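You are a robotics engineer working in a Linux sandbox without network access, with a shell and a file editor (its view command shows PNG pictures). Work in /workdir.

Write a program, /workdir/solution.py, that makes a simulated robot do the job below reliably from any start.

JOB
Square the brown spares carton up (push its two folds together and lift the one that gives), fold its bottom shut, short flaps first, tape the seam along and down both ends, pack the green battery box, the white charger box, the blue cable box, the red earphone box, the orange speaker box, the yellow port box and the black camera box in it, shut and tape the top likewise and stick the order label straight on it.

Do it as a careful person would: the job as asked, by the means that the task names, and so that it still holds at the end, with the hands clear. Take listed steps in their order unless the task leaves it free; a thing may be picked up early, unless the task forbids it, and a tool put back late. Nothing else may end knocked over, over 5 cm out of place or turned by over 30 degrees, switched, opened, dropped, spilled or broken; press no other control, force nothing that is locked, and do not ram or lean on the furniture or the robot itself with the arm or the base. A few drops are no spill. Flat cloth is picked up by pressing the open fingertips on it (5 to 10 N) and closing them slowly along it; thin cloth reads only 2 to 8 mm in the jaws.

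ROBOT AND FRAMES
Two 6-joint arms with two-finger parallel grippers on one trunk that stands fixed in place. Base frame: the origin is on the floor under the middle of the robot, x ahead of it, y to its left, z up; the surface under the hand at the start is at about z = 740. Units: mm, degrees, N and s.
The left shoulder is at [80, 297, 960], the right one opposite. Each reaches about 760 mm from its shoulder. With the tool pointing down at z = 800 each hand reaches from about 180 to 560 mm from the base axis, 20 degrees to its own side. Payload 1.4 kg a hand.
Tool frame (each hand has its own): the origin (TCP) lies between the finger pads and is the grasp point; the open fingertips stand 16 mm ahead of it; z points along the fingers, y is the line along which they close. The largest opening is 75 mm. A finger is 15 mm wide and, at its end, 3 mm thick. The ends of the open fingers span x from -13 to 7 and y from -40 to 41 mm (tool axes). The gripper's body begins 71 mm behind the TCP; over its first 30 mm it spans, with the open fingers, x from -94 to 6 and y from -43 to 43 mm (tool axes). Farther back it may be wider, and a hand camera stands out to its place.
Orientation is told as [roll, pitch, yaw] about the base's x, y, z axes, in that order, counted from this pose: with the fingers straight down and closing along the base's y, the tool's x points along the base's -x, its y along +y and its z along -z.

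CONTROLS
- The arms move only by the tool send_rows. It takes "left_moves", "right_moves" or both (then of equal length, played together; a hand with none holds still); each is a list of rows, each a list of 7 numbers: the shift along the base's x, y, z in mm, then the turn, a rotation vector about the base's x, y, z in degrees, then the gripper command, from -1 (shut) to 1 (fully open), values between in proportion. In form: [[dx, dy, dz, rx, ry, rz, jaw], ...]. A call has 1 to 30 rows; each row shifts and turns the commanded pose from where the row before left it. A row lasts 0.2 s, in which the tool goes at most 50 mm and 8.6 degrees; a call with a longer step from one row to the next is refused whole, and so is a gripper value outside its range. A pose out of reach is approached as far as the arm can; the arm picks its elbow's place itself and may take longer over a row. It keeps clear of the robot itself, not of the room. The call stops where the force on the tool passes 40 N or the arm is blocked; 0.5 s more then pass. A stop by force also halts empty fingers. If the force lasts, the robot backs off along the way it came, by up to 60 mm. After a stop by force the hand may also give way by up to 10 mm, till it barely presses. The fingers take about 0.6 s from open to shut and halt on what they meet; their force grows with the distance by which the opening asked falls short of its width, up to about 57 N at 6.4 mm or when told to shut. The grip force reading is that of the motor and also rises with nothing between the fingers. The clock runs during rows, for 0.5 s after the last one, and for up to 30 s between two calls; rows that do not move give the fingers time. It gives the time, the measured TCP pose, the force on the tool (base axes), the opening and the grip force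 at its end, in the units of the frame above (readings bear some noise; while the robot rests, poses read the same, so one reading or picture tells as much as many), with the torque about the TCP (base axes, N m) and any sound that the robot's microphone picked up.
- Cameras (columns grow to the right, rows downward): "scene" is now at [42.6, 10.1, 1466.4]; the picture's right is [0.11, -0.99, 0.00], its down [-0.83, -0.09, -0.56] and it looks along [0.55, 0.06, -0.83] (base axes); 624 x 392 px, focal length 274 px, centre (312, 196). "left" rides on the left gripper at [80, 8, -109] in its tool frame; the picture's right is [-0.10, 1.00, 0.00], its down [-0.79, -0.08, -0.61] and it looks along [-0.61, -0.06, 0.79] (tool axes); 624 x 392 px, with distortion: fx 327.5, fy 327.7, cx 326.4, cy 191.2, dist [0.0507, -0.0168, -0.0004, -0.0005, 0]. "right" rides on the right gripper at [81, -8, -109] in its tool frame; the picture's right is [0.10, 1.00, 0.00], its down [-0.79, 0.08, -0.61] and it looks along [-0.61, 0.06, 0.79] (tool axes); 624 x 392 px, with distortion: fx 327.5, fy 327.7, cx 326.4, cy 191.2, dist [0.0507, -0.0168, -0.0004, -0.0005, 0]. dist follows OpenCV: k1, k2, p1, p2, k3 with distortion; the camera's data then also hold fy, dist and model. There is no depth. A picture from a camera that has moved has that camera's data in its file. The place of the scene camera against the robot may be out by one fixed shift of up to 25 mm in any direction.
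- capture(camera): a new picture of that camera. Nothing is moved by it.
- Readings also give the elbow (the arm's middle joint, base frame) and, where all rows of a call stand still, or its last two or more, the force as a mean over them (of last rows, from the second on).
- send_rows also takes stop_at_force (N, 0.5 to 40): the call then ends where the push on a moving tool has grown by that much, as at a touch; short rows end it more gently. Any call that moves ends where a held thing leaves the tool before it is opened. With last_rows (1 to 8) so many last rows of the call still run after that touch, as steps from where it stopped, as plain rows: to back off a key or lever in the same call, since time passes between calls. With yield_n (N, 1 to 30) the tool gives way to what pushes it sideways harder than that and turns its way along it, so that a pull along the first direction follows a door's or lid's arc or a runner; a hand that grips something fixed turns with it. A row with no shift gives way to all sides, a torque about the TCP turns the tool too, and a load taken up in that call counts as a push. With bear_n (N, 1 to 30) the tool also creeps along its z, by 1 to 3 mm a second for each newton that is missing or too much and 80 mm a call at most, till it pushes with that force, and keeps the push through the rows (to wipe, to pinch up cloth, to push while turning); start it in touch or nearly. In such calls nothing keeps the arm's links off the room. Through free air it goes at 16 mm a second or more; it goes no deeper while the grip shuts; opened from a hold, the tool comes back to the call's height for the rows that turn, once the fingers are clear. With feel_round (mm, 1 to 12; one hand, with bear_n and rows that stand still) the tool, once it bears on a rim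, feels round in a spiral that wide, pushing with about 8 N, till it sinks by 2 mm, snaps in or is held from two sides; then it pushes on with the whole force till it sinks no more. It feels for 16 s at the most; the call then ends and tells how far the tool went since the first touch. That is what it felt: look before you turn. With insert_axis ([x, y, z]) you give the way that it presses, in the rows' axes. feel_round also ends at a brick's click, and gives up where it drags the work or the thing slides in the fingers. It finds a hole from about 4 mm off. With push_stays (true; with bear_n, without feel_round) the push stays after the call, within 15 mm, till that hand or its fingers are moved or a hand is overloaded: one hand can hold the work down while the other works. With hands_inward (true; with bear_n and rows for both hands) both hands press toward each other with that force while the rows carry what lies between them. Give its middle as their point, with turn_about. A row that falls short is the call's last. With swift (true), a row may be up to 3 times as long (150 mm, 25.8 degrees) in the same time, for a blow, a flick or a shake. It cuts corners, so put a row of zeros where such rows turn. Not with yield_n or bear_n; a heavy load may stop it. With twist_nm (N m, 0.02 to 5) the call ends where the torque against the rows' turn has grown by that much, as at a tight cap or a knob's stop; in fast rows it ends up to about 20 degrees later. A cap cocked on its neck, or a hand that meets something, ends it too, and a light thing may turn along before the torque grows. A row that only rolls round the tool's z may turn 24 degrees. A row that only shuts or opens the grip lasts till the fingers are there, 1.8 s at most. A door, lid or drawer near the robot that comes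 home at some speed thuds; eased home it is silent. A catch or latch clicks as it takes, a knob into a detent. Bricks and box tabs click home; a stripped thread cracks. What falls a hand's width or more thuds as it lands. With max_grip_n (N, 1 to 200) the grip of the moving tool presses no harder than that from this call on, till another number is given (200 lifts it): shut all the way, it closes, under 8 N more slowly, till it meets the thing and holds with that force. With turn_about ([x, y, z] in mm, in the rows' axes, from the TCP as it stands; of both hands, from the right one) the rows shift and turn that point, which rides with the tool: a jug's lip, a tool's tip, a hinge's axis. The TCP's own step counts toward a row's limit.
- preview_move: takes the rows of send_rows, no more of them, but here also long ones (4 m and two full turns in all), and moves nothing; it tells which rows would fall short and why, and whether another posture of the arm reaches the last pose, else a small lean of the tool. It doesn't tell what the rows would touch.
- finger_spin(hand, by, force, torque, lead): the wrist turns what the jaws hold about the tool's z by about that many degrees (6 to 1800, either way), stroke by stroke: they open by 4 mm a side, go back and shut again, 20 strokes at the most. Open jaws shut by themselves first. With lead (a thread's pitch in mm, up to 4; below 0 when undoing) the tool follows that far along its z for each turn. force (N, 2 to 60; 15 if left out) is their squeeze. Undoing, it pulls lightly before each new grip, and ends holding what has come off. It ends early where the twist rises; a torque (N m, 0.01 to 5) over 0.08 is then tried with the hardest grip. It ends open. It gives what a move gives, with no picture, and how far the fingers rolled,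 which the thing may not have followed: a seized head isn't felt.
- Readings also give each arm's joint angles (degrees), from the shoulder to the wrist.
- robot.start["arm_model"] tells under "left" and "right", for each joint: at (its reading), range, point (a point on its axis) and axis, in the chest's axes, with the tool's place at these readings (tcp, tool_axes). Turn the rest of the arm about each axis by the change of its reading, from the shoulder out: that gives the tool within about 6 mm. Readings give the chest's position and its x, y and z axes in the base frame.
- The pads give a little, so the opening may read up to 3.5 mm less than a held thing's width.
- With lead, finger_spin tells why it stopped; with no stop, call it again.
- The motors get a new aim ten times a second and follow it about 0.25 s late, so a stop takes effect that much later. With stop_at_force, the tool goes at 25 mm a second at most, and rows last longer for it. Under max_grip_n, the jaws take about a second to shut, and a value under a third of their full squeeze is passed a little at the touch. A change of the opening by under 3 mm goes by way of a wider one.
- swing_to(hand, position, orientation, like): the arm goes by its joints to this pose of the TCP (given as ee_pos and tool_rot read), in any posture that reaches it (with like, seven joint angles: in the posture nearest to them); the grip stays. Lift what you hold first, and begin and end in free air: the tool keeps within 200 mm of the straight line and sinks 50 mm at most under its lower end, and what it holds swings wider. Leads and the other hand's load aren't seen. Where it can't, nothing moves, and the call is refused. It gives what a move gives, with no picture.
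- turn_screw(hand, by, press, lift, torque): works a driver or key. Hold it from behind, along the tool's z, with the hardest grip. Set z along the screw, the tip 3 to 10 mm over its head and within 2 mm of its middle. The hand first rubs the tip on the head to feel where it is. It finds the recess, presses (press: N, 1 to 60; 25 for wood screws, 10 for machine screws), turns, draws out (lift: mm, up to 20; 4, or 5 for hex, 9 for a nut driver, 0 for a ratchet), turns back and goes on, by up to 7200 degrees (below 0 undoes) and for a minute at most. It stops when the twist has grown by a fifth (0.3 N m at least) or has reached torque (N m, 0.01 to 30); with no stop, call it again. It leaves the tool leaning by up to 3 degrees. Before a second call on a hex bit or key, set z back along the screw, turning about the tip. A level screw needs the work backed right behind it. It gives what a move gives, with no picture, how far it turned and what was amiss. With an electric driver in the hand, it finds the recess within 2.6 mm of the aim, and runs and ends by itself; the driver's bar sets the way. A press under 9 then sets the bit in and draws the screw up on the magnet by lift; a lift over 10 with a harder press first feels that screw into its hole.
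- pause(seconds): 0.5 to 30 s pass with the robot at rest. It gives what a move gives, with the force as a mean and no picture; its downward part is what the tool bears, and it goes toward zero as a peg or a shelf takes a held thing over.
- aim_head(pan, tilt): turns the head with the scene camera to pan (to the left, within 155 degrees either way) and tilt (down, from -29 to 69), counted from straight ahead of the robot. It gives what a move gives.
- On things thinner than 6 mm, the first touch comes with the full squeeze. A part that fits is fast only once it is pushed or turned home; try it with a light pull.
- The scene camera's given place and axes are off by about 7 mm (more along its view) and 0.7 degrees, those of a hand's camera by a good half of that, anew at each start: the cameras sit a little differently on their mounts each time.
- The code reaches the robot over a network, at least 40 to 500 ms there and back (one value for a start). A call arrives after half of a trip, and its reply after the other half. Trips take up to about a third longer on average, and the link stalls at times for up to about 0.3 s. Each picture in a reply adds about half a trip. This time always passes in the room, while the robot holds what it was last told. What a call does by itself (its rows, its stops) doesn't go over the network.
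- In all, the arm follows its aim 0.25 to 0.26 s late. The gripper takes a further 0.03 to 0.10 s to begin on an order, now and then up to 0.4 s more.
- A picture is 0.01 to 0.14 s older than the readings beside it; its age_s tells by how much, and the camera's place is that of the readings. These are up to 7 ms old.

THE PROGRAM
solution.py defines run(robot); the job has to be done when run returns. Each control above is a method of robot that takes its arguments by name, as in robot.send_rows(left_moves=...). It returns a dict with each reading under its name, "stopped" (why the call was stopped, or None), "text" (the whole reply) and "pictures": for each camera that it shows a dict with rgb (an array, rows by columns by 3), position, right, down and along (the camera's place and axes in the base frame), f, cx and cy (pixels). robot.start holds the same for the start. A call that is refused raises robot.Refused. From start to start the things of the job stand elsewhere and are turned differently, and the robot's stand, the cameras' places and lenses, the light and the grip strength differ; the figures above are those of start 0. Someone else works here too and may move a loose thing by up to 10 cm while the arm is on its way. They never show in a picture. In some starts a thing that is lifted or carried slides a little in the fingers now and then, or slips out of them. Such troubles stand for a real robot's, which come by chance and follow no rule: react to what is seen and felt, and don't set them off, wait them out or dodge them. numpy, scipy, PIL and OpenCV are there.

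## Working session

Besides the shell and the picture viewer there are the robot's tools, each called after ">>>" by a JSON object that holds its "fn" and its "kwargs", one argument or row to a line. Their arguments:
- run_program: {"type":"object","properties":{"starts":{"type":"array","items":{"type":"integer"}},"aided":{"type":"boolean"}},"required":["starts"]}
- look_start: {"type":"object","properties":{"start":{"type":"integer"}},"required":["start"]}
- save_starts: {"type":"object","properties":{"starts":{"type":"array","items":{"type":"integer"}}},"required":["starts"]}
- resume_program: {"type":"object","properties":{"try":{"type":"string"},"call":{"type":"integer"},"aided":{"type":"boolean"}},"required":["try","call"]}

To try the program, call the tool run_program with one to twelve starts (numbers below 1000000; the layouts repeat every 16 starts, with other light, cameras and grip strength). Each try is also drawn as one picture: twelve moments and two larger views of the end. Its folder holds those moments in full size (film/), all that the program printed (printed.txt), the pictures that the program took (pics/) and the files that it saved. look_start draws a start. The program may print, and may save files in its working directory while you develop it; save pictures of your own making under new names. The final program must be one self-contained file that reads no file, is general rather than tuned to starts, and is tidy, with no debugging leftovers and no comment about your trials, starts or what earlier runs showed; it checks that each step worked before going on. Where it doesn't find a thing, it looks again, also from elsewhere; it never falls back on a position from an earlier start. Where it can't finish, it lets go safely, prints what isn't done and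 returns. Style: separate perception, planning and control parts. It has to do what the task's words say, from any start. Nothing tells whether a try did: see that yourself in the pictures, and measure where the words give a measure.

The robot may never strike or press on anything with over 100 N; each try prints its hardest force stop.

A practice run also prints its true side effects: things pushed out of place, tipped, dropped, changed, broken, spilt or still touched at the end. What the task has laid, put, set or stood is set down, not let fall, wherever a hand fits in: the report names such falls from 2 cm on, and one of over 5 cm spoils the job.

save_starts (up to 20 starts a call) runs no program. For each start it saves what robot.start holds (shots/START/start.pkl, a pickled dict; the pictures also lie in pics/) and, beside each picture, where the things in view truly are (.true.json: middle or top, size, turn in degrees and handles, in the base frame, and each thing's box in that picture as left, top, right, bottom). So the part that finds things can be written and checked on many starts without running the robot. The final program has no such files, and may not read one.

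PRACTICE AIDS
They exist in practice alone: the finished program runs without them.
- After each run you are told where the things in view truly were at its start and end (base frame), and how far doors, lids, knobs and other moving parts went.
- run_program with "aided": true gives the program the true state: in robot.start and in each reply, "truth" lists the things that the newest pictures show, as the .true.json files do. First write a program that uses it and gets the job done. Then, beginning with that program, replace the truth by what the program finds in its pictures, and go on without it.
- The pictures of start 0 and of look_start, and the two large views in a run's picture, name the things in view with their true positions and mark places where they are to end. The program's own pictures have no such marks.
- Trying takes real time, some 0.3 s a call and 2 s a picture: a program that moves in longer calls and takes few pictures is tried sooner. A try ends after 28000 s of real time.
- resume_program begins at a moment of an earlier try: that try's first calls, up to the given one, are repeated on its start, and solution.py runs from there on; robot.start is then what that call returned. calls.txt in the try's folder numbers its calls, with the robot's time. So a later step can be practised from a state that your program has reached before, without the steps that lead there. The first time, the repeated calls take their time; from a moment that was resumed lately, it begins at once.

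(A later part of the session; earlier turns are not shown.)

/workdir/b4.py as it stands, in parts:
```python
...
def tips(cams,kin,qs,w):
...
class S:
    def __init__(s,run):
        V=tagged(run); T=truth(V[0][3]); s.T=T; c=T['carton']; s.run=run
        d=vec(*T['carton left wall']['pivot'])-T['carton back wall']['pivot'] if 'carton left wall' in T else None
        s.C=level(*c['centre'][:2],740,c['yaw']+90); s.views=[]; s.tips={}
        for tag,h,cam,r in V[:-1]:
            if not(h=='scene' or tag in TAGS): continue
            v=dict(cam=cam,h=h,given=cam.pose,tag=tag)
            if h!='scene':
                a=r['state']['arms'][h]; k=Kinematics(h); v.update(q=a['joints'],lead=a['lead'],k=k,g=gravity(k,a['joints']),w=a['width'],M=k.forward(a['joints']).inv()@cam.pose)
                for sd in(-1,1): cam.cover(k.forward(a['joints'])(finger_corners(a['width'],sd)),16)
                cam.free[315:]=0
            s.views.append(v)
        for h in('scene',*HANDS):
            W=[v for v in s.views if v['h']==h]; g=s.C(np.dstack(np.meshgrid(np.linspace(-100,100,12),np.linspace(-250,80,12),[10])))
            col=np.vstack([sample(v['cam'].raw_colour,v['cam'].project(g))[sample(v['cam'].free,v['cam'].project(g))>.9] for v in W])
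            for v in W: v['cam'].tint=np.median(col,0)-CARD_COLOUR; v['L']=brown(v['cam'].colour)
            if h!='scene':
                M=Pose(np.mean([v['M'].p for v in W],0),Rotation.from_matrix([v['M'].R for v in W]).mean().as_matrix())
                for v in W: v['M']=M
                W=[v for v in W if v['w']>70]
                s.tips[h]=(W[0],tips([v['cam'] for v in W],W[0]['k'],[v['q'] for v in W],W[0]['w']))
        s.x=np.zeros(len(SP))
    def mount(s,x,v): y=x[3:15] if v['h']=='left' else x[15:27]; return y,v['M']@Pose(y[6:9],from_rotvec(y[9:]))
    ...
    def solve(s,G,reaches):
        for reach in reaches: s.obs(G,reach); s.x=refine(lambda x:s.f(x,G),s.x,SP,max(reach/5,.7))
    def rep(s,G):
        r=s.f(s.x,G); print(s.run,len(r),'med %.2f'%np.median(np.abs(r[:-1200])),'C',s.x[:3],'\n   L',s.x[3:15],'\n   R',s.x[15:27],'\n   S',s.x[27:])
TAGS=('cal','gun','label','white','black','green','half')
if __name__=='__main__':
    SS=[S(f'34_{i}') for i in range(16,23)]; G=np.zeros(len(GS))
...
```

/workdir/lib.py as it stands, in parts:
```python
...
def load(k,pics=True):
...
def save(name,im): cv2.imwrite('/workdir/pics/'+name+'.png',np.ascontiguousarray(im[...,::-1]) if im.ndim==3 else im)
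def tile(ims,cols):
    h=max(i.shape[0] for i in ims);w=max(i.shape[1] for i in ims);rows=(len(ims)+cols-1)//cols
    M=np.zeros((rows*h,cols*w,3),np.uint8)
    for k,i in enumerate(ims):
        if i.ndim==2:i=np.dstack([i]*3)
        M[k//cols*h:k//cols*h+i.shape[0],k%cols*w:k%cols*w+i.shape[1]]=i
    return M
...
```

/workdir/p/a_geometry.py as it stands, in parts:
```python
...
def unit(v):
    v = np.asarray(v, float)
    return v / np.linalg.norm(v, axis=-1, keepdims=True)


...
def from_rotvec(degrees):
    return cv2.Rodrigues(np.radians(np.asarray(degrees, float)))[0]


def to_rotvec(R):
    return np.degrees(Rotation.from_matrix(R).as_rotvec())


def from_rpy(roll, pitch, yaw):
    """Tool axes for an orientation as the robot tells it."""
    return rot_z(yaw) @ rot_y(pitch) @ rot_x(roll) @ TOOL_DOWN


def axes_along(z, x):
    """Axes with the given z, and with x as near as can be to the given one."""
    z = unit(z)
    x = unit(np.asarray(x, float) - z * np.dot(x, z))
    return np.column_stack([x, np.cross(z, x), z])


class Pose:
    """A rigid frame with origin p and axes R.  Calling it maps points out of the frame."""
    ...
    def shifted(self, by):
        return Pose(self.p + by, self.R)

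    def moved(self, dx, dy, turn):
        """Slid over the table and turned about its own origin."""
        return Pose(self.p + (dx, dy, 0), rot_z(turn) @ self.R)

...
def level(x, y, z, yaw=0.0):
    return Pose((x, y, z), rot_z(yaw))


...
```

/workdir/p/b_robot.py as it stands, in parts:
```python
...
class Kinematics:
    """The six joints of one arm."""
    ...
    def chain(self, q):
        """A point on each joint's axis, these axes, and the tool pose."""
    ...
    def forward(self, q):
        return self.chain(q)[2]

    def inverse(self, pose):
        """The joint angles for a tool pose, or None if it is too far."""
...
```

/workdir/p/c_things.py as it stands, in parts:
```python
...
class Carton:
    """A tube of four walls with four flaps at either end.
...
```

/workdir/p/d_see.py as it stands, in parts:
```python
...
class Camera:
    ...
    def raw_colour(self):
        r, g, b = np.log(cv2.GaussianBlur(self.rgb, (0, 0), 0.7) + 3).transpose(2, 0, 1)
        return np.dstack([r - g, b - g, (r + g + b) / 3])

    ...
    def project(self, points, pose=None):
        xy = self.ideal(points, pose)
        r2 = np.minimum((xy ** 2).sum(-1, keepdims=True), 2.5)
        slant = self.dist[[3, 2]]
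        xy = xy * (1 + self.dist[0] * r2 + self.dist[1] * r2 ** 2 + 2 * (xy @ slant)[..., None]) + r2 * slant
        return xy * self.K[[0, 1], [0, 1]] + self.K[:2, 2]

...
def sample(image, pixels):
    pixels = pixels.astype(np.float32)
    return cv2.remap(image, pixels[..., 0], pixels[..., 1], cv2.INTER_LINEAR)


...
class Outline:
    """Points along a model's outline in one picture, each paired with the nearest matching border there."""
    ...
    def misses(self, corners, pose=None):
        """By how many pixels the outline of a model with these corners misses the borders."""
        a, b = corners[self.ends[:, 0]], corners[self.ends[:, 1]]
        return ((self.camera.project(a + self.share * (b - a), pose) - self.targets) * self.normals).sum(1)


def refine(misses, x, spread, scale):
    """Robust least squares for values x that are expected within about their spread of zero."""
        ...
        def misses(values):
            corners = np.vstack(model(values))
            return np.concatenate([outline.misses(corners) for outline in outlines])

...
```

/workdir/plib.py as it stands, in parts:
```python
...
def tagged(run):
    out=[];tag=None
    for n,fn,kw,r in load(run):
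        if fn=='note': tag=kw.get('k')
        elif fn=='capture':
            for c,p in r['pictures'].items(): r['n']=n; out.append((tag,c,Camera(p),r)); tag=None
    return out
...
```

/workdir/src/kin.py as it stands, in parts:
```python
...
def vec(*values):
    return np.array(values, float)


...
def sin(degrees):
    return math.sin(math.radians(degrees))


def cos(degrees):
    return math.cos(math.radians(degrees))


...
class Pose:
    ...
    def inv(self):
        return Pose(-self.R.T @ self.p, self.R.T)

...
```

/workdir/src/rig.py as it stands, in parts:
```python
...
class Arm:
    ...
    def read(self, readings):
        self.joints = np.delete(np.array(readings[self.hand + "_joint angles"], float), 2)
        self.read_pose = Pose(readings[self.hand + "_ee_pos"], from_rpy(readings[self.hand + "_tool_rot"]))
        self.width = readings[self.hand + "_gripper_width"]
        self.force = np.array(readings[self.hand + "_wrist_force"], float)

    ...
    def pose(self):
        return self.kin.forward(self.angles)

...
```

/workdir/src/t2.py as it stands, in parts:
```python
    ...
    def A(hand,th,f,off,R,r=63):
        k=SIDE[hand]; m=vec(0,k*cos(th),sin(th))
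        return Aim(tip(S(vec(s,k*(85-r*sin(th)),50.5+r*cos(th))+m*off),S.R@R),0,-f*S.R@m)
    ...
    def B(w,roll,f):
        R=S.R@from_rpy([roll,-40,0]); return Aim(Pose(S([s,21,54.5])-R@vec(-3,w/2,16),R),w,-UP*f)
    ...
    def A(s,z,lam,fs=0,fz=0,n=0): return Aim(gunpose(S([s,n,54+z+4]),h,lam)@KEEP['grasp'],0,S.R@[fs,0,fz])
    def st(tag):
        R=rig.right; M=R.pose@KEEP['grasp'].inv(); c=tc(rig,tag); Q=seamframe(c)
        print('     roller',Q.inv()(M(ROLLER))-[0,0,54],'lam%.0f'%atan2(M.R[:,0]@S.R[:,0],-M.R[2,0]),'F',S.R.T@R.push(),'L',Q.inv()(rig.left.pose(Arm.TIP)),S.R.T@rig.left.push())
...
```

```bash
cd /workdir; cat > b6.py <<'E'
from b4 import *
import b4
class Creases(Outline):
    @staticmethod
    def rim_points(camera, parts):
        share=np.linspace(0.06,0.94,16)
        return np.repeat(np.arange(2*len(parts)).reshape(-1,2),len(share),axis=0),np.tile(share,len(parts))
    @staticmethod
    def borders(camera, likeness, pixels, normals, reach):
        out=np.arange(-4*reach-24,4*reach+25)/4
        probes=pixels[:,None]+normals[:,None]*out[:,None]
        bright=sum(sample(camera.raw_colour[...,2],probes+k*normals[:,None,::-1]*(1,-1)) for k in(-4,-2,0,2,4))/5
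        window=np.lib.stride_tricks.sliding_window_view
        shown=(sample(likeness*camera.free,probes)>0.5).mean(1)>0.85
        dip=window(bright,49,axis=1)@-(np.cos(np.linspace(-np.pi,np.pi,49))+1/49)/12
        best=dip.argmax(1)
        return out[best+24],shown,shown&(dip.max(1)>0.025)&(best>0)&(best<8*reach)
GS=np.r_[[1e-4,.2,.2,1,1,1e-4],[.3]*6,[1e-4,1e-4,1e-4,.3,.3,1e-4],3,2,2,3,2,2,1, 2,2,2,2, 2,2,2, 3,3,3,3,3,3]
class S3(S):
    def cp(s,x,G,v):
        P=S.cp(s,x,G,v)
        if v['h']=='scene': return P
        cam=v['cam']; v.setdefault('K',cam.K.copy()); e=G[29:32]; cam.K=v['K']+[[e[0],0,e[1]],[0,e[0],e[2]],[0,0,0]]
        return P.shifted(G[32:35] if v['h']=='left' else G[35:38])
    def parts(s,x,G): Carton.WIDE=170+G[23]; return S.parts(s,x,G)
    def lines(s,x,G):
        F=s.C.moved(*x[:3]); t=7+170*sin(2+G[24])+G[28]; a,b,d=50.5+G[25],47+G[26],-50+G[27]
        return [F(l) for k in(-1,1) for l in([(k*a,-55,t),(k*a,-285,t)],[(k*b,-45,t),(k*b,115,7+G[28])],[(k*5,d,t),(k*130,d,t)])]
    def obs(s,G,reach):
        S.obs(s,G,reach)
        for v in s.views: v['c']=Creases(v['cam'],v['L'],s.lines(s.x,G),reach) if reach<10 and v['h']!='scene' else None
    def f(s,x,G):
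        c=np.vstack(s.lines(x,G)); return np.concatenate([v['c'].misses(c,s.cp(x,G,v)) for v in s.views if v['c']]+[S.f(s,x,G)])
def pooled(SS,G,GS,n):
    SP=b4.SP
    for it in range(n):
        H=np.eye(len(G)); b=G/GS; 
        for s in SS:
            r=s.f(s.x,G); A=np.array([(s.f(s.x+e*1e-3,G)-r)*1e3 for e in np.diag(SP)]).T; B=np.array([(s.f(s.x,G+e*1e-3)-r)*1e3 for e in np.diag(GS)]).T; w=.25/(.49+r*r)
            Hi=np.linalg.inv(A.T@(A*w[:,None])+np.eye(len(SP))); X=B.T@(A*w[:,None])
            H+=B.T@(B*w[:,None])-X@Hi@X.T; b=b+B.T@(w*r)-X@Hi@(A.T@(w*r)+s.x/SP)
        G=G-GS*np.linalg.solve(H,b)
        for s in SS: s.solve(G,(6,4))
    print('flex',G[:6],'lead',G[6:12],'tanh',G[12:18],'\ntip',G[18:20],'flap slot long wide ang',G[20:25],'creases',G[25:29],'lens',G[29:32],'base',G[32:])
    return G
if __name__=='__main__':
    b4.SP=np.r_[.3,.3,.3,SP[3:]]
    SS=[S3(f'34_{i}') for i in range(16,23)]; G=np.zeros(len(GS))
    for s in SS: s.solve(G,(40,25,15,8,6,4))
    G=pooled(SS,G,GS,4)
    for s in SS: s.rep(G)
    pickle.dump((G,[s.x for s in SS]),open('/tmp/cal2.pkl','wb'))
    for s in SS[:3]:
      o=[]
      for v in s.views[1:]:
        c=np.vstack(s.lines(s.x,G)); P=np.vstack(s.parts(s.x,G)); cp=s.cp(s.x,G,v)
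        f=lambda x:np.r_[v['c'].misses(c,cp@Pose(x[:3],from_rotvec(x[3:]))),v['o'].misses(P,cp@Pose(x[:3],from_rotvec(x[3:])))]
        x=refine(f,np.zeros(6),vec(5,5,5,1,1,1),.7); o.append('%.2f>%.2f'%(np.median(abs(f(0*x))),np.median(abs(f(x)))))
      print(*o)
E
timeout 580 python3 b6.py 2>&1 | grep -v Warn
```

```text
  return _methods._mean(a, axis=axis, dtype=dtype,
  ret = ret.dtype.type(ret / rcount)
flex [ 0.    0.02  0.13 -0.18  0.09  0.  ] lead [-0.1   0.04  0.07  0.03  0.02  0.01] tanh [ 0.   -0.   -0.    0.1  -0.02  0.  ] 
tip [-0.35  0.87] flap slot long wide ang [0.6  2.85 1.17 1.38 0.22] creases [ 0.21 -0.32 -0.21 -0.27] lens [0.3  0.29 0.19] base [6.86 1.67 0.16 1.79 3.2  1.88]
34_16 2783 med 0.73 C [-0.29  0.2  -0.23] 
   L [ 1.18  0.8  -2.01  2.1   3.04 -4.04  1.16 -0.39  3.08 -0.07 -0.57 -0.07] 
   R [-0.47 -0.43 -0.79  1.15  0.68  2.98  2.23 -3.23  6.24 -0.38  0.1   0.07] 
   S [-14.17   1.06   4.4    0.07  -0.03   0.78]
34_17 2644 med 0.85 C [-0.07 -0.83  0.08] 
   L [ 1.13 -0.35  0.13 -2.03  0.26  1.31  1.44 -1.13  4.71 -0.75 -0.26 -0.11] 
   R [ 0.03  2.14 -3.73  4.21  0.95 -1.29  0.12  9.99 -5.6   1.04 -0.32 -0.29] 
   S [-14.47  -1.9   -1.14  -0.05  -0.17   0.33]
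34_18 3049 med 0.47 C [0.34 0.5  0.2 ] 
   L [ 1.87  0.01 -0.63  0.08  3.75 -2.22 -2.05  0.52 -1.03 -0.13  0.44  0.23] 
   R [-0.95 -0.32  0.81 -1.53 -1.02  0.24 -2.81  2.31 -0.96 -0.24 -0.14  0.17] 
   S [-6.59 13.33  3.9  -0.63 -0.19  0.04]
34_19 2303 med 0.61 C [ 0.54 -0.19  0.03] 
   L [ 0.76 -1.72  1.74 -2.49  0.14  2.77  2.57  1.46 -2.27 -0.26 -0.36 -0.42] 
   R [-0.42 -1.88  1.08 -2.03  0.28 -0.38 -4.94  0.15  1.91 -0.42  0.14  0.07] 
   S [ 1.89 -9.85 12.51  0.22  0.31 -0.04]
34_20 2972 med 0.76 C [-0.26  1.08  1.58] 
   L [-0.83  0.02  0.26  1.   -1.24  1.02 -0.64  2.56 -7.15  0.35 -0.1  -0.16] 
   R [-0.8  -0.42  1.45 -3.19 -0.31  1.51  1.72  3.87 -3.65 -0.3   0.29 -0.28] 
   S [-5.07  7.87 -4.07 -0.52 -0.37 -0.84]
34_21 2701 med 0.71 C [ 0.04 -0.4  -0.48] 
   L [ 0.64 -0.07 -0.63  0.41  0.08 -1.93 -7.97  1.62  0.05  0.19 -0.21 -0.2 ] 
   R [-0.65  0.82 -1.26  3.01 -0.29 -2.75  1.07  3.19  4.9   1.    0.14 -0.32] 
   S [ 6.35 -8.42  2.65  0.35  0.1   0.24]
34_22 2771 med 0.68 C [-1.32 -0.03 -0.27] 
   L [-0.7   1.02 -1.88  3.11 -0.68  1.28 -2.19 -0.91 12.57 -0.07 -0.26 -0.21] 
   R [-0.48 -0.35  0.25  0.09  0.93 -1.98  1.23 -1.65 -1.97 -0.06  0.1   0.  ] 
   S [12.56  2.26 -6.8  -0.14  0.32 -0.31]
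0.94>0.25 1.15>0.21 1.20>0.20 2.19>0.34 1.38>0.36 0.71>0.25 nan>nan 0.75>0.18 1.67>0.17 0.44>0.25 1.34>0.23 1.27>0.23 3.55>1.60 0.41>0.24 0.48>0.27 1.17>0.28 nan>nan 3.89>0.21 0.31>0.16
2.01>0.39 0.56>0.23 0.94>0.24 2.82>0.31 0.59>0.23 1.23>0.36 0.69>0.17 nan>nan 1.97>0.56 1.20>0.28 1.20>0.21 0.49>0.26 0.64>0.26 0.83>0.28 1.66>0.04 2.21>0.51 0.78>0.28
0.44>0.19 0.42>0.19 0.44>0.18 1.03>0.27 0.48>0.26 0.70>0.25 1.00>0.46 3.39>1.01 0.82>0.67 0.76>0.20 0.47>0.19 0.21>0.23 0.88>0.15 0.36>0.28 0.69>0.22 0.39>0.30 nan>nan nan>nan 0.47>0.21
```

```bash
cd /workdir; cat > b7.py <<'E'
from b6 import *
import b4,sys
G,X0=pickle.load(open('/tmp/cal2.pkl','rb')); G[:18]=0; G[29:]=0; G[6]=-.1
class S2(S3):
    def cp(s,x,G,v):
        if v['h']=='scene': return S.cp(s,x[:33],G,v)
        e=x[33:33+NE] if v['h']=='left' else x[33+NE:]; y,M=s.mount(x,v); key=e.tobytes()+y.tobytes()
        cam=v['cam']; v.setdefault('K',cam.K.copy()); v.setdefault('D',cam.dist.copy()); cam.K=v['K']+[[e[0],0,e[1]],[0,e[0],e[2]],[0,0,0]]; cam.dist=v['D']+[e[3],0,0,0,0]
        if v.get('key')==key: return v['P']
        k=v['k']; k.UPPER=264+e[28]; k.FORE=Kinematics.FORE+e[29]; k.WRIST=74+e[30]
        P=k.forward(v['q']+y[:6]+(G[6:12]+e[10:16])*v['lead']+e[16:22]*v['g']+e[22:28]*np.radians(v['q']-[30,30,100,40,90,0])+e[31:37]*np.tanh(v['g']/.03))@M
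        b=k.base; v['key']=key; v['P']=Pose(b+e[4:7],from_rotvec(e[7:10]))@Pose(-b)@P; return v['P']
NE=37
SS=[S2(f'34_{i}') for i in range(16,23)]
for name,idx,sg in eval(sys.argv[1]):
    e=np.full(NE,1e-4); e[list(idx)]=sg; sp=np.r_[.3,.3,.3,SP[3:33],e,e]; out=[]; act=sp>2e-4
    for s,x0 in zip(SS,X0):
        s.x=np.r_[x0,np.zeros(2*NE)]
        def full(z): x=np.zeros(len(sp)); x[act]=z; return x
        for reach in (9,6,4): s.obs(G,reach); s.x=full(refine(lambda z:s.f(full(z),G),s.x[act],sp[act],max(reach/5,.7)))
        out.append(np.median(np.abs(s.f(s.x,G)[:-1200])))
    print(name,np.array(out),flush=True)
    if len(idx): X=np.array([s.x[33:].reshape(2,NE)[:,list(idx)] for s in SS]); print('   mean',X.mean(0).ravel(),'sd',X.std(0).ravel())
    if name=='last':
        for s,x in zip(SS,X): print(s.x[:3],s.x[3:9],x[0],'\n           ',s.x[15:21],x[1])
E
export OMP_NUM_THREADS=1 OPENBLAS_NUM_THREADS=1
timeout 560 python3 b7.py "(('none',[],0),('lens',[0,1,2,3],[4,4,4,.02]),('base',[4,5,6],5),('tilt',[7,8],.7),('links',[28,29,30],4))" > /tmp/o1 2>&1 &
timeout 560 python3 b7.py "(('lash',range(10,16),.3),('flex',range(17,21),1),('scale',range(22,28),1),('glash',[34,35],1))" > /tmp/o2 2>&1; wait; cat /tmp/o1 /tmp/o2
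```

```text
none [1.03 1.   0.71 0.7  0.88 0.87 0.8 ]
lens [1.03 0.83 0.68 0.61 0.88 0.78 0.7 ]
   mean [-0.11  0.43  0.73 -0.    2.03 -0.31  2.17  0.  ] sd [2.84 3.19 2.62 0.01 2.16 2.18 3.64 0.01]
base [1.05 0.57 0.61 0.58 0.64 0.59 0.82]
   mean [ 3.39 -0.5   1.14  4.89  3.5   2.19] sd [9.31 4.27 3.65 8.27 3.17 3.86]
tilt [0.72 0.92 0.69 0.57 0.63 0.78 0.89]
   mean [ 0.05 -0.79  0.21 -0.19] sd [0.55 0.74 0.52 0.52]
links [0.91 0.59 0.57 0.69 0.69 0.78 0.69]
   mean [-0.06 -0.08 -2.37  2.8   0.15 -0.11] sd [3.41 5.3  2.52 3.67 5.63 4.  ]
lash [0.59 0.64 0.58 0.43 0.54 0.56 0.67]
   mean [-0.15 -0.22 -0.14 -0.01 -0.03 -0.01 -0.1  -0.1  -0.11 -0.06  0.14  0.06] sd [0.11 0.3  0.23 0.23 0.24 0.3  0.09 0.37 0.19 0.2  0.29 0.16]
flex [0.76 0.57 0.59 0.56 0.59 0.67 0.72]
   mean [ 0.05  0.11  0.47 -0.99 -0.    0.11  0.24 -1.46] sd [0.11 0.27 0.57 1.69 0.09 0.21 0.6  1.46]
scale [0.68 0.56 0.49 0.53 0.52 0.62 0.7 ]
   mean [-0.46 -0.8  -0.74 -0.49  0.24 -0.01 -0.05 -0.76 -0.38 -0.37  0.65 -0.  ] sd [0.32 0.79 0.25 0.43 0.57 0.19 0.39 1.07 0.78 0.87 0.57 0.13]
glash [0.92 0.99 0.6  0.64 0.71 0.86 0.9 ]
   mean [ 0.18 -0.1   0.12 -0.25] sd [0.15 0.53 0.27 0.48]
```

```bash
cd /workdir; cat > b8.py <<'E'
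from b6 import *
import matplotlib; matplotlib.use('Agg'); import matplotlib.pyplot as plt
G,X0=pickle.load(open('/tmp/cal2.pkl','rb')); G[:18]=0; G[29:]=0
D=[]
for i,x0 in zip(range(16,23),X0):
    s=S3(f'34_{i}'); s.x=x0.copy(); s.x[:2]=0
    for h,o in(('left',9),('right',21)):
        v,t=s.tips[h]
        def ft(m): x=s.x.copy(); x[o:o+6]=m; return (v['cam'].project(np.array([[5+G[18],sd*(v['w']/2+1.5+G[19]),16] for sd in(-1,1)]),s.mount(x,v)[1])-t).ravel()*4
        m=np.zeros(6)
        for sc in(100,20,3): m=refine(ft,m,vec(5,5,5,.01,.01,.2)*10*[1,1,1,1,1,.1],sc)
        s.x[o:o+6]=m
    P=s.parts(s.x,G); Ln=s.lines(s.x,G); Pc,Lc=np.vstack(P),np.vstack(Ln)
    for v in s.views[1:]:
        y,M=s.mount(s.x,v); d=np.zeros(6); cp=lambda d:v['k'].forward(v['q']+y[:6]+d)@M
        for reach in(14,8,5,3):
            v['cam'].pose=cp(d); o=Outline(v['cam'],v['L'],P,reach); c=Creases(v['cam'],v['L'],Ln,reach)
            f=lambda d:np.r_[o.misses(Pc,cp(d)),c.misses(Lc,cp(d))]; d=refine(f,d,np.full(6,4.),max(reach/5,.4))
        r=f(d)
        if len(r)<50: continue
        J=np.array([(f(d+e*1e-3)-r)*1e3 for e in np.eye(6)]); H=J@(J/(.16+r*r)*.25).T+np.eye(6)/16
        D.append(dict(s=i,h=v['h'],q=v['q'],d=y[:6]+d,lead=v['lead'],g=v['g'],H=H,tag=v['tag'],med=np.median(abs(r)),M=M))
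pickle.dump([dict(d,M=(d['M'].p,d['M'].R)) for d in D],open('/tmp/D.pkl','wb'))
fig,ax=plt.subplots(4,6,figsize=(16,9))
for row,(i,h) in enumerate(((16,'left'),(16,'right'),(17,'left'),(20,'left'))):
    E=[d for d in D if d['s']==i and d['h']==h and d['med']<.45]
    for j in range(6):
        for d in E: ax[row,j].errorbar(d['q'][j],d['d'][j],np.sqrt(np.linalg.inv(d['H'])[j,j]),fmt='o',c='r' if d['lead'][j]>0 else 'b')
plt.tight_layout(); plt.savefig('pics/o.png',dpi=90)
E
OMP_NUM_THREADS=1 timeout 560 python3 b8.py 2>&1 | tail -5
```

```text
Traceback (most recent call last):
  File "/workdir/b8.py", line 2, in <module>
    import matplotlib; matplotlib.use('Agg'); import matplotlib.pyplot as plt
    ^^^^^^^^^^^^^^^^^
ModuleNotFoundError: No module named 'matplotlib'
```

```bash
cd /workdir; sed -i '/matplotlib/d;/^fig,ax/,$d' b8.py; OMP_NUM_THREADS=1 timeout 300 python3 b8.py 2>&1 | tail -5
cat > b9.py <<'E'
from plib import *
from scipy import optimize, linalg
np.set_printoptions(precision=2)
D=[d for d in pickle.load(open('/tmp/D.pkl','rb')) if d['med']<.45]; print(len(D))
def feats(d):
    k=Kinematics(d['h']); p,a,t=k.chain(d['q']); c=(t@Pose(*d['M'])); J=np.vstack([np.cross(a,c.p-p).T*np.pi/180,a.T]); Ji=np.linalg.inv(J); q=np.radians(d['q']); I=np.eye(3)
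    rot=lambda about:np.vstack([np.cross(I,c.p-about).T*np.pi/180,I])
    return dict(off=np.eye(6),lead=np.diag(d['lead']),flex=np.diag(d['g'])[:,1:5],gl=np.diag(np.tanh(d['g']/.03))[:,3:5],gain=np.diag(q-np.radians([30,30,100,40,90,0])),s2=np.diag(np.sin(2*q)),c2=np.diag(np.cos(2*q)),
      mt=Ji[:,:3]@c.R,mr=Ji@rot(t([0,0,16]))@c.R,bt=Ji[:,:3],br=Ji@rot(vec(430,-50,740)),ln=Ji[:,:3]@unit(np.diff(p[1:5],axis=0)).T)
groups={}
for d in D: groups.setdefault((d['s'],d['h']),[]).append(d)
F0=feats(D[0]); names=list(F0); sizes=[F0[n].shape[1] for n in names]; N=sum(sizes)
data=[(np.vstack([np.hstack(list(feats(d).values())) for d in g]),np.concatenate([d['d'] for d in g]),linalg.block_diag(*[np.linalg.inv(d['H']) for d in g])) for g in groups.values()]
def nll(t):
    var=np.exp(2*t); f=0; gr=np.zeros(len(t))
    for A,y,C in data:
        n=len(y)//6; K=(A*var[:N])@A.T+C*var[-1]+np.diag(np.tile(var[N:N+6],n)); Ki=np.linalg.inv(K); al=Ki@y; f+=.5*(y@al+np.linalg.slogdet(K)[1]); W=Ki-np.outer(al,al)
        gr[:N]+=((W@A)*A).sum(0); gr[N:N+6]+=np.diag(W).reshape(n,6).sum(0); gr[-1]+=(W*C).sum()
    return f,gr*var
r=optimize.minimize(nll,np.zeros(N+7)-1,jac=True,method='L-BFGS-B',bounds=[(-5,3)]*(N+7),options=dict(maxiter=300)); sd=np.exp(r.x); var=sd**2
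th=np.array([var[:N]*(A.T@np.linalg.solve((A*var[:N])@A.T+C*var[-1]+np.diag(np.tile(var[N:N+6],len(y)//6)),y)) for A,y,C in data]); o=0
for n,z in zip(names,sizes): print(n,'sd',sd[o:o+z],'mean',th[:,o:o+z].mean(0)); o+=z
print('noise',sd[N:])
E
OMP_NUM_THREADS=1 timeout 250 python3 b9.py
```

```text
92
off sd [0.78 0.01 0.26 2.23 1.58 2.12] mean [ 0.07  0.    0.06  0.42  0.56 -0.32]
lead sd [0.16 0.01 0.01 0.11 0.17 0.01] mean [-0.12  0.    0.    0.01 -0.07  0.  ]
flex sd [0.01 0.08 0.01 0.01] mean [ 0.    0.03  0.   -0.  ]
gl sd [0.16 0.37] mean [ 0.06 -0.24]
gain sd [0.01 0.19 0.01 0.01 0.01 0.11] mean [0.   0.03 0.   0.   0.   0.05]
s2 sd [0.01 0.22 0.01 0.01 0.01 0.01] mean [ 0.    0.09 -0.    0.   -0.    0.  ]
c2 sd [0.19 0.01 0.01 0.01 0.01 0.08] mean [-0.05 -0.    0.    0.    0.    0.  ]
mt sd [0.02 0.01 0.96] mean [ 0.    0.   -0.36]
mr sd [0.25 0.18 0.22] mean [-0.04 -0.02 -0.03]
bt sd [8.87 5.16 0.01] mean [4.54 0.33 0.  ]
br sd [0.24 0.44 0.02] mean [ 0.07 -0.18 -0.  ]
ln sd [0.28 1.72 0.02] mean [ 0.05 -0.21 -0.  ]
noise [0.19 0.24 0.01 0.29 0.12 0.12 1.7 ]
```

```bash
cd /workdir; cat >> b9.py <<'E'
o=sum(sizes[:names.index('bt')])
for k,t in zip(groups,th): print(k,len(groups[k]),t[:6],t[o:o+6])
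V=tagged('34_16'); print([k for k in V[1][3]])
for tag,h,cam,r in V[1:11]:
    a=r['state']['arms'][h]; F=Kinematics(h).forward(a['joints']); M=F.inv()@cam.pose; RP=Pose(**a['read_pose']['__d']); M2=RP.inv()@cam.pose; print(M.p,to_rotvec(M.R),M2.p,to_rotvec(M2.R),a['joints']-a['sent'])
E
OMP_NUM_THREADS=1 timeout 250 python3 b9.py | tail -26
```

```text
noise [0.19 0.24 0.01 0.29 0.12 0.12 1.7 ]
(16, 'left') 7 [ 1.31 -0.   -0.04  1.82  3.38 -3.87] [14.11 -4.91  0.   -0.12 -0.42 -0.  ]
(16, 'right') 6 [-0.33 -0.    0.07  0.17  0.63  3.16] [ 2.08  1.1   0.    0.07  0.01 -0.  ]
(17, 'left') 7 [ 0.37  0.    0.01 -3.    0.25  0.02] [-7.83  2.2   0.    0.2  -0.44 -0.  ]
(17, 'right') 5 [-0.06  0.   -0.16  3.84  1.2  -1.47] [12.2   7.16 -0.    0.27  0.18 -0.  ]
(18, 'left') 7 [ 1.5   0.    0.08 -0.04  4.05 -2.4 ] [ 5.51 -3.64 -0.    0.06 -0.48 -0.  ]
(18, 'right') 7 [-0.57 -0.    0.23 -1.09 -0.91  0.88] [-0.79  0.15  0.   -0.16 -0.12 -0.  ]
(19, 'left') 4 [ 0.05  0.    0.01 -2.23 -0.59  1.96] [-5.86  2.39 -0.   -0.1  -0.04 -0.  ]
(19, 'right') 4 [ 0.08 -0.   -0.2  -1.07  0.12 -0.23] [-4.99 -0.48  0.   -0.07 -0.27 -0.  ]
(20, 'left') 8 [-1.34  0.    0.13  2.15 -1.17  0.38] [ 6.51 -4.02  0.    0.27 -0.62  0.  ]
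(20, 'right') 7 [ 0.61  0.    0.05 -1.73 -0.68  2.29] [ 1.16 -8.98  0.    0.19  0.09  0.  ]
(21, 'left') 8 [ 0.28  0.    0.06 -0.06  0.24 -2.1 ] [ 4.62 -0.62  0.    0.04 -0.24 -0.  ]
(21, 'right') 7 [-0.94  0.    0.11  4.34  0.36 -3.15] [15.55 12.04 -0.    0.45  0.71 -0.  ]
(22, 'left') 8 [-0.3   0.    0.11  2.67 -0.31  1.57] [14.45  0.71 -0.    0.1  -0.4  -0.  ]
(22, 'right') 7 [ 0.26  0.    0.32  0.07  1.32 -1.49] [ 6.82  1.57  0.   -0.18 -0.51  0.  ]
['stopped', 'text', 'taken', 'truth', 'pictures', 'state', 'n']
[  81.26    6.23 -110.32] [-27.98 -31.36  91.34] [  81.21    6.4  -110.34] [-28.   -31.52  91.31] [-0.44 -1.02  1.1  -0.75  1.54 -1.21]
[  80.71    5.16 -110.03] [-27.74 -32.18  91.37] [  80.78    5.   -110.04] [-27.72 -32.12  91.35] [-0.32  1.44 -0.58  1.89  1.03 -1.55]
[  78.95   10.46 -108.16] [-29.68 -31.65  92.09] [  78.7    10.48 -108.3 ] [-29.68 -31.51  92.11] [-0.19 -1.68  1.63 -2.12 -1.94 -0.73]
[  80.85    8.55 -113.14] [-27.32 -30.67  91.72] [  81.05    8.44 -113.08] [-27.29 -30.59  91.85] [ 0.16 -1.6   1.15 -1.36  2.3   1.13]
[  80.79   10.38 -110.91] [-28.28 -30.83  92.67] [  80.52   10.28 -111.16] [-28.27 -30.85  92.78] [-0.04  2.28 -1.34  1.59 -2.02  2.06]
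[  79.19    9.32 -108.59] [-29.33 -32.19  92.19] [  79.32    8.86 -108.04] [-29.37 -32.23  92.1 ] [ 0.47  1.38 -0.44  0.69  2.27  1.57]
[  80.27    5.67 -111.84] [-28.31 -31.36  91.03] [  80.34    5.67 -111.21] [-28.33 -31.29  91.14] [ 0.38 -2.24  3.23 -1.74  1.1  -1.43]
[  80.74    5.6  -108.55] [-28.88 -31.57  91.03] [  80.57    5.45 -108.57] [-28.95 -31.62  90.92] [ 0.06  2.8  -2.29  2.14 -1.09 -1.42]
[  79.96    9.4  -111.14] [-28.08 -31.28  91.94] [  79.82    9.51 -111.03] [-28.03 -31.19  92.04] [ 0.02  1.71 -0.31 -1.1   1.11  1.04]
[  80.76    7.88 -110.24] [-28.43 -31.21  91.67] [  80.51    8.02 -110.07] [-28.41 -31.31  91.7 ] [-0.16 -4.28 -1.48  3.38 -1.29  0.8 ]
```

```bash
cd /workdir
python3 - <<'E'
import re
s=open('/workdir/b4.py').read()
s=s.replace("k=Kinematics(h); v.update(","k=Kinematics(h); st=load(run,False)[0][3]; pc=st['pictures'][h]; M0=Pose(st[h+'_ee_pos'],from_rpy(*st[h+'_tool_rot'])).inv()@Pose(pc['position'],axes_along(pc['along'],pc['right'])); q=k.inverse(cam.pose@M0.inv()); a['joints']=q+(a['joints']-q)*r['pictures'][h]['age_s']*1.5; v.update(")
open('/workdir/b4.py','w').write(s)
E
export OMP_NUM_THREADS=1; timeout 300 python3 b6.py 2>&1 | grep -v -i 'warn\|ret\|   S ' | cut -c1-200;  timeout 100 python3 b8.py; timeout 150 python3 b9.py | head -14
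```

```text
flex [0.   0.06 0.01 0.41 0.53 0.  ] lead [-0.1  -0.07 -0.02 -0.08 -0.02 -0.17] tanh [ 0.   -0.    0.    0.05  0.02  0.  ] 
tip [0.   0.91] flap slot long wide ang [0.26 2.4  0.38 1.14 0.27] creases [ 0.1  -0.44 -0.19 -0.25] lens [ 1.02 -0.03  0.31] base [ 8.46  2.66 -1.25 -0.84  2.28  2.48]
34_16 3068 med 0.61 C [-1.06  1.11 -0.28] 
   L [ 1.53 -0.44 -0.54  1.68  3.06 -3.62 -0.38  0.52  3.57  0.21 -0.17 -0.04] 
   R [-0.53 -0.51  0.51 -0.27  0.51  3.11  3.27 -3.7   4.95 -0.32 -0.34  0.04] 
34_17 2534 med 0.82 C [-0.22 -0.67 -0.08] 
   L [ 1.3  -0.55  0.43 -2.01  0.29  1.52  1.41 -0.7   4.14 -0.62 -0.42 -0.  ] 
   R [ 0.25  2.27 -3.51  4.    1.01 -1.07  0.49  9.48 -6.87  0.92 -0.43 -0.29] 
34_18 3024 med 0.51 C [ 0.97  0.79 -0.07] 
   L [ 2.35 -0.78  0.71 -0.65  4.11 -2.02 -1.41  0.54 -1.36 -0.08  0.18  0.28] 
   R [-0.65 -0.03  0.67 -1.58 -0.76  1.   -3.92  1.56 -2.01 -0.28  0.19  0.13] 
34_19 2399 med 0.71 C [ 0.74 -0.34  0.1 ] 
   L [ 1.19 -1.85  1.55 -1.81  0.43  3.21  0.88 -0.29 -3.31 -0.65 -0.24 -0.27] 
   R [ 0.09 -0.9   0.91 -2.57  0.47 -0.12 -4.79  0.66  0.72 -0.35  0.05  0.19] 
34_20 2939 med 0.62 C [-0.07  0.8   1.15] 
   L [-0.37 -0.19  0.33  1.35 -0.89  0.85 -0.71  2.37 -8.91  0.3  -0.16 -0.21] 
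   R [-0.66 -0.37  1.59 -3.12 -0.44  1.97  1.8   3.9  -3.36 -0.04  0.29 -0.33] 
34_21 2731 med 0.61 C [ 0.67 -0.79 -0.96] 
   L [ 0.93 -0.65  0.51 -0.17  0.11 -1.86 -8.04  0.67 -1.61 -0.03 -0.39 -0.08] 
   R [-0.42  1.05 -1.35  2.92 -0.07 -2.4   0.36  3.6   3.83  1.1   0.19 -0.33] 
34_22 2973 med 0.74 C [-2.53  0.04 -0.5 ] 
   L [-0.3  -0.46  0.04  2.39 -0.45  1.42 -2.79 -1.11 12.01  0.09 -0.   -0.14] 
   R [-0.36 -0.64  1.12 -0.62  1.19 -1.33 -0.08 -1.44 -1.96  0.17  0.39 -0.09] 
0.78>0.35 1.72>0.19 0.63>0.20 1.49>0.22 0.76>0.22 0.61>0.29 nan>nan 1.48>0.22 1.77>0.16 0.39>0.27 0.26>0.20 0.72>0.22 1.00>0.27 0.44>0.14 0.53>0.20 0.55>0.20 nan>nan 0.54>0.20 0.36>0.29
1.91>0.48 0.28>0.19 0.84>0.27 1.70>0.32 0.63>0.15 1.81>0.37 0.44>0.42 nan>nan 0.96>0.41 1.19>0.24 0.91>0.20 0.71>0.39 1.09>0.34 1.02>0.22 nan>nan 0.96>0.95 0.81>0.33
0.32>0.25 0.36>0.18 0.31>0.18 0.46>0.30 0.57>0.25 0.53>0.25 2.01>0.18 3.47>0.51 0.55>0.36 0.37>0.22 0.54>0.20 0.43>0.21 0.74>0.16 1.22>0.33 0.67>0.23 0.70>0.34 nan>nan nan>nan 0.27>0.22
90
off sd [0.75 0.01 0.36 2.15 1.58 1.99] mean [ 0.2   0.    0.1   0.03  0.54 -0.08]
lead sd [0.16 0.1  0.04 0.01 0.3  0.13] mean [-0.13 -0.06  0.   -0.   -0.25 -0.09]
flex sd [0.04 0.11 0.5  0.01] mean [ 0.03  0.05  0.3  -0.  ]
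gl sd [0.01 0.16] mean [ 0.   -0.07]
gain sd [0.01 0.01 0.01 0.01 0.01 0.01] mean [-0.  0.  0. -0. -0. -0.]
s2 sd [0.01 0.01 0.01 0.01 0.19 0.01] mean [-0.    0.   -0.    0.    0.01 -0.  ]
c2 sd [0.3  0.05 0.01 0.16 0.01 0.01] mean [0.01 0.   0.   0.07 0.   0.  ]
mt sd [0.01 0.68 0.67] mean [-0.    0.39 -0.05]
mr sd [0.25 0.24 0.15] mean [ 0.01 -0.05 -0.  ]
bt sd [9.79 3.67 2.02] mean [4.85 1.05 0.82]
br sd [0.18 0.46 0.01] mean [ 0.06 -0.29 -0.  ]
ln sd [0.01 1.4  0.01] mean [ 0.   -0.21 -0.  ]
noise [0.15 0.01 0.04 0.18 0.05 0.19 1.25]
```

```bash
cd /workdir; sed -i 's/      mt=Ji/      wr=Ji@rot(t.p),jr=(Ji@rot(t.p)@a.T)[:,[0,3,4]],jt=(Ji[:,:3]@np.cross(a,t.p-p).T*np.pi\/180)[:,3:],rad=Ji[:,:3]@rot_z(-k.side*d["q"][0]),q23=np.array([[0,1,-1.5,.5,0,0],[0,1,-1,0,0,0]]).T,mt=Ji/' b9.py; OMP_NUM_THREADS=1 timeout 250 python3 b9.py | head -33;  python3 - <<'E'
import pickle,numpy as np
np.set_printoptions(precision=2,suppress=True)
for i in (0,1,5):
    s=pickle.load(open(f'/workdir/shots/{i}/start.pkl','rb'))
    for h in('left','right'):
        m=s['arm_model'][h]; J=m['joints'] if 'joints' in m else m
        print(i,h,[ (list(j['point'])) for j in J[:2]],s[h+'_ee_pos'],m['tcp'],s['chest position'])
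E
```

```text
90
off sd [0.77 0.12 0.01 2.03 1.53 1.99] mean [ 0.24  0.03  0.    0.41  0.36 -0.05]
lead sd [0.17 0.03 0.06 0.07 0.25 0.12] mean [-0.14 -0.01  0.   -0.03 -0.2  -0.09]
flex sd [0.03 0.11 0.62 0.48] mean [0.02 0.06 0.42 0.08]
gl sd [0.04 0.01] mean [ 0.01 -0.  ]
gain sd [0.01 0.01 0.01 0.01 0.01 0.03] mean [-0.    0.    0.   -0.   -0.   -0.01]
s2 sd [0.01 0.01 0.01 0.01 0.2  0.01] mean [-0.    0.   -0.    0.    0.05 -0.  ]
c2 sd [0.31 0.01 0.01 0.09 0.06 0.01] mean [ 0.    0.    0.    0.02  0.   -0.  ]
wr sd [0.01 0.7  0.01] mean [ 0.   -0.58 -0.  ]
jr sd [0.01 0.01 0.32] mean [0.   0.   0.14]
jt sd [0.47 0.01 0.01] mean [-0.21 -0.   -0.  ]
rad sd [2.27 1.48 0.01] mean [-0.06  0.1   0.  ]
q23 sd [0.01 0.01] mean [0. 0.]
mt sd [0.16 0.51 0.82] mean [-0.01  0.26  0.13]
mr sd [0.24 0.22 0.16] mean [ 0.01 -0.04 -0.01]
bt sd [9.32 4.02 0.01] mean [4.02 1.1  0.  ]
br sd [0.04 0.41 0.01] mean [ 0.01  0.04 -0.  ]
ln sd [0.01 0.01 0.01] mean [ 0.  0. -0.]
noise [0.13 0.01 0.01 0.11 0.02 0.15 1.2 ]
(16, 'left') 7 [ 1.43  0.01 -0.    1.62  3.01 -3.49] [12.58 -2.34 -0.   -0.01 -0.08 -0.  ]
(16, 'right') 7 [-0.4  -0.02 -0.    0.15  0.23  3.2 ] [-1.7   0.71  0.    0.01  0.69 -0.  ]
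(17, 'left') 7 [ 0.54  0.01  0.   -2.66  0.2   0.15] [-7.96  1.82  0.    0.02 -0.16 -0.  ]
(17, 'right') 5 [ 0.29  0.06 -0.    3.43  1.22 -1.04] [ 9.29  6.94 -0.    0.    0.03 -0.  ]
(18, 'left') 7 [ 1.81  0.04  0.   -0.11  4.   -2.45] [ 6.1  -1.89 -0.    0.   -0.32 -0.  ]
(18, 'right') 6 [-0.77  0.    0.   -0.9  -1.11  1.  ] [-2.5   2.03 -0.   -0.01  0.27 -0.  ]
(19, 'left') 4 [-0.09  0.02  0.   -1.76 -1.03  2.33] [-4.21  2.57  0.    0.01 -0.13 -0.  ]
(19, 'right') 4 [ 0.05 -0.02 -0.   -1.52  0.41 -0.25] [-6.02  0.97  0.   -0.    0.03 -0.  ]
(20, 'left') 8 [-0.86  0.12  0.    2.45 -1.34  0.58] [ 7.29 -2.71  0.    0.02 -0.39  0.  ]
(20, 'right') 7 [ 0.4   0.06  0.   -1.83 -0.61  2.49] [-3.49 -7.2   0.    0.02  0.86  0.  ]
(21, 'left') 8 [ 0.65 -0.01 -0.    0.   -0.16 -2.05] [ 5.26  2.48  0.    0.02 -0.07 -0.  ]
(21, 'right') 5 [ 0.34  0.04  0.    3.42  0.02 -1.62] [20.62  7.97 -0.    0.01  0.24 -0.  ]
(22, 'left') 8 [ 0.03  0.05  0.    2.8  -0.68  1.82] [14.95  1.41 -0.   -0.   -0.25 -0.  ]
(22, 'right') 7 [-0.05  0.01  0.    0.57  0.83 -1.4 ] [ 6.11  2.57  0.   -0.01 -0.09 -0.  ]Traceback (most recent call last):
  File "<stdin>", line 7, in <module>
KeyError: slice(None, 2, None)
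```

```bash
cd /workdir
cat > b10.py <<'E'
from b6 import *
G,X0=pickle.load(open('/tmp/cal2.pkl','rb')); ims=[]; acc={}
for i,x0 in zip(range(16,23),X0):
    s=S3(f'34_{i}'); s.x=x0; s.obs(G,4)
    for v in s.views:
        cam=v['cam']
        if v['h']=='scene' and i in(16,18,20):
            X,Y=np.meshgrid(np.arange(1100,140,-3.3),np.arange(700,-750,-3.3),indexing='ij'); px=cam.project(np.dstack([X,Y,0*X+740])); c=sample(cam.colour,px)
            ims+=[sample(cam.rgb,px).astype(np.uint8)]+[cv2.applyColorMap(np.uint8(np.clip(128+c[...,k]*f,0,255)),cv2.COLORMAP_TURBO)[...,::-1] for k,f in((0,700),(1,700))]
        for n,t in s.T.items():
            if n.endswith('box') and 'open' not in n:
                g=np.dstack(np.meshgrid(np.linspace(-.42,.42,12),np.linspace(-.42,.42,12),[.5])); px=cam.project(level(*t['centre'],t['yaw'])(g*t['size']))
                if sample(cam.free,px).min()>.9: acc.setdefault((n[:3],v['h']=='scene'),[]).append(sample(cam.colour,px).reshape(-1,3))
for k in sorted(acc):
    c=np.vstack(acc[k]); sat=np.hypot(c[:,0],c[:,1]); hue=np.degrees(np.arctan2(c[:,1],c[:,0]))%360; hue=np.where(hue>345,hue-360,hue)
    print(k,'hue',np.percentile(hue[sat>np.median(sat)*.7],[5,50,95]).round(),'sat',np.percentile(sat,[10,30,50,90]),'lum',np.percentile(c[:,2],[10,50,90]))
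save('o',tile(ims,3))
E
OMP_NUM_THREADS=1 timeout 250 python3 b10.py
```

```text
('bla', False) hue [107. 122. 284.] sat [0.02 0.07 0.13 0.31] lum [-1.13 -0.54  0.07]
('bla', True) hue [106. 275. 287.] sat [0.03 0.08 0.12 0.25] lum [-1.06 -0.68  0.  ]
('blu', False) hue [115. 121. 128.] sat [0.17 0.37 0.51 0.86] lum [-0.69 -0.16  0.08]
('blu', True) hue [117. 123. 128.] sat [0.24 0.46 0.59 0.82] lum [-0.51 -0.21  0.04]
('gre', False) hue [187. 201. 208.] sat [0.13 0.23 0.35 0.89] lum [-0.69 -0.26  0.2 ]
('gre', True) hue [194. 200. 206.] sat [0.15 0.35 0.47 0.72] lum [-0.63 -0.33  0.06]
('ora', False) hue [295. 306. 320.] sat [0.08 0.25 0.56 1.04] lum [-0.53 -0.19  0.17]
('ora', True) hue [302. 305. 312.] sat [0.1  0.37 0.76 0.97] lum [-0.51 -0.32  0.1 ]
('red', False) hue [ 1.  8. 24.] sat [0.15 0.27 0.37 1.04] lum [-0.89 -0.16  0.25]
('red', True) hue [ 1.  6. 12.] sat [0.16 0.42 0.57 0.97] lum [-0.72 -0.29  0.06]
('whi', False) hue [ 28. 101. 116.] sat [0.08 0.12 0.13 0.16] lum [-0.09  0.3   0.5 ]
('whi', True) hue [ 44.  94. 111.] sat [0.11 0.12 0.13 0.15] lum [0.07 0.29 0.42]
('yel', False) hue [274. 275. 278.] sat [0.13 0.67 0.9  1.32] lum [-0.76 -0.29 -0.  ]
('yel', True) hue [274. 275. 277.] sat [0.07 0.53 0.8  1.08] lum [-0.61 -0.32 -0.04]
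```

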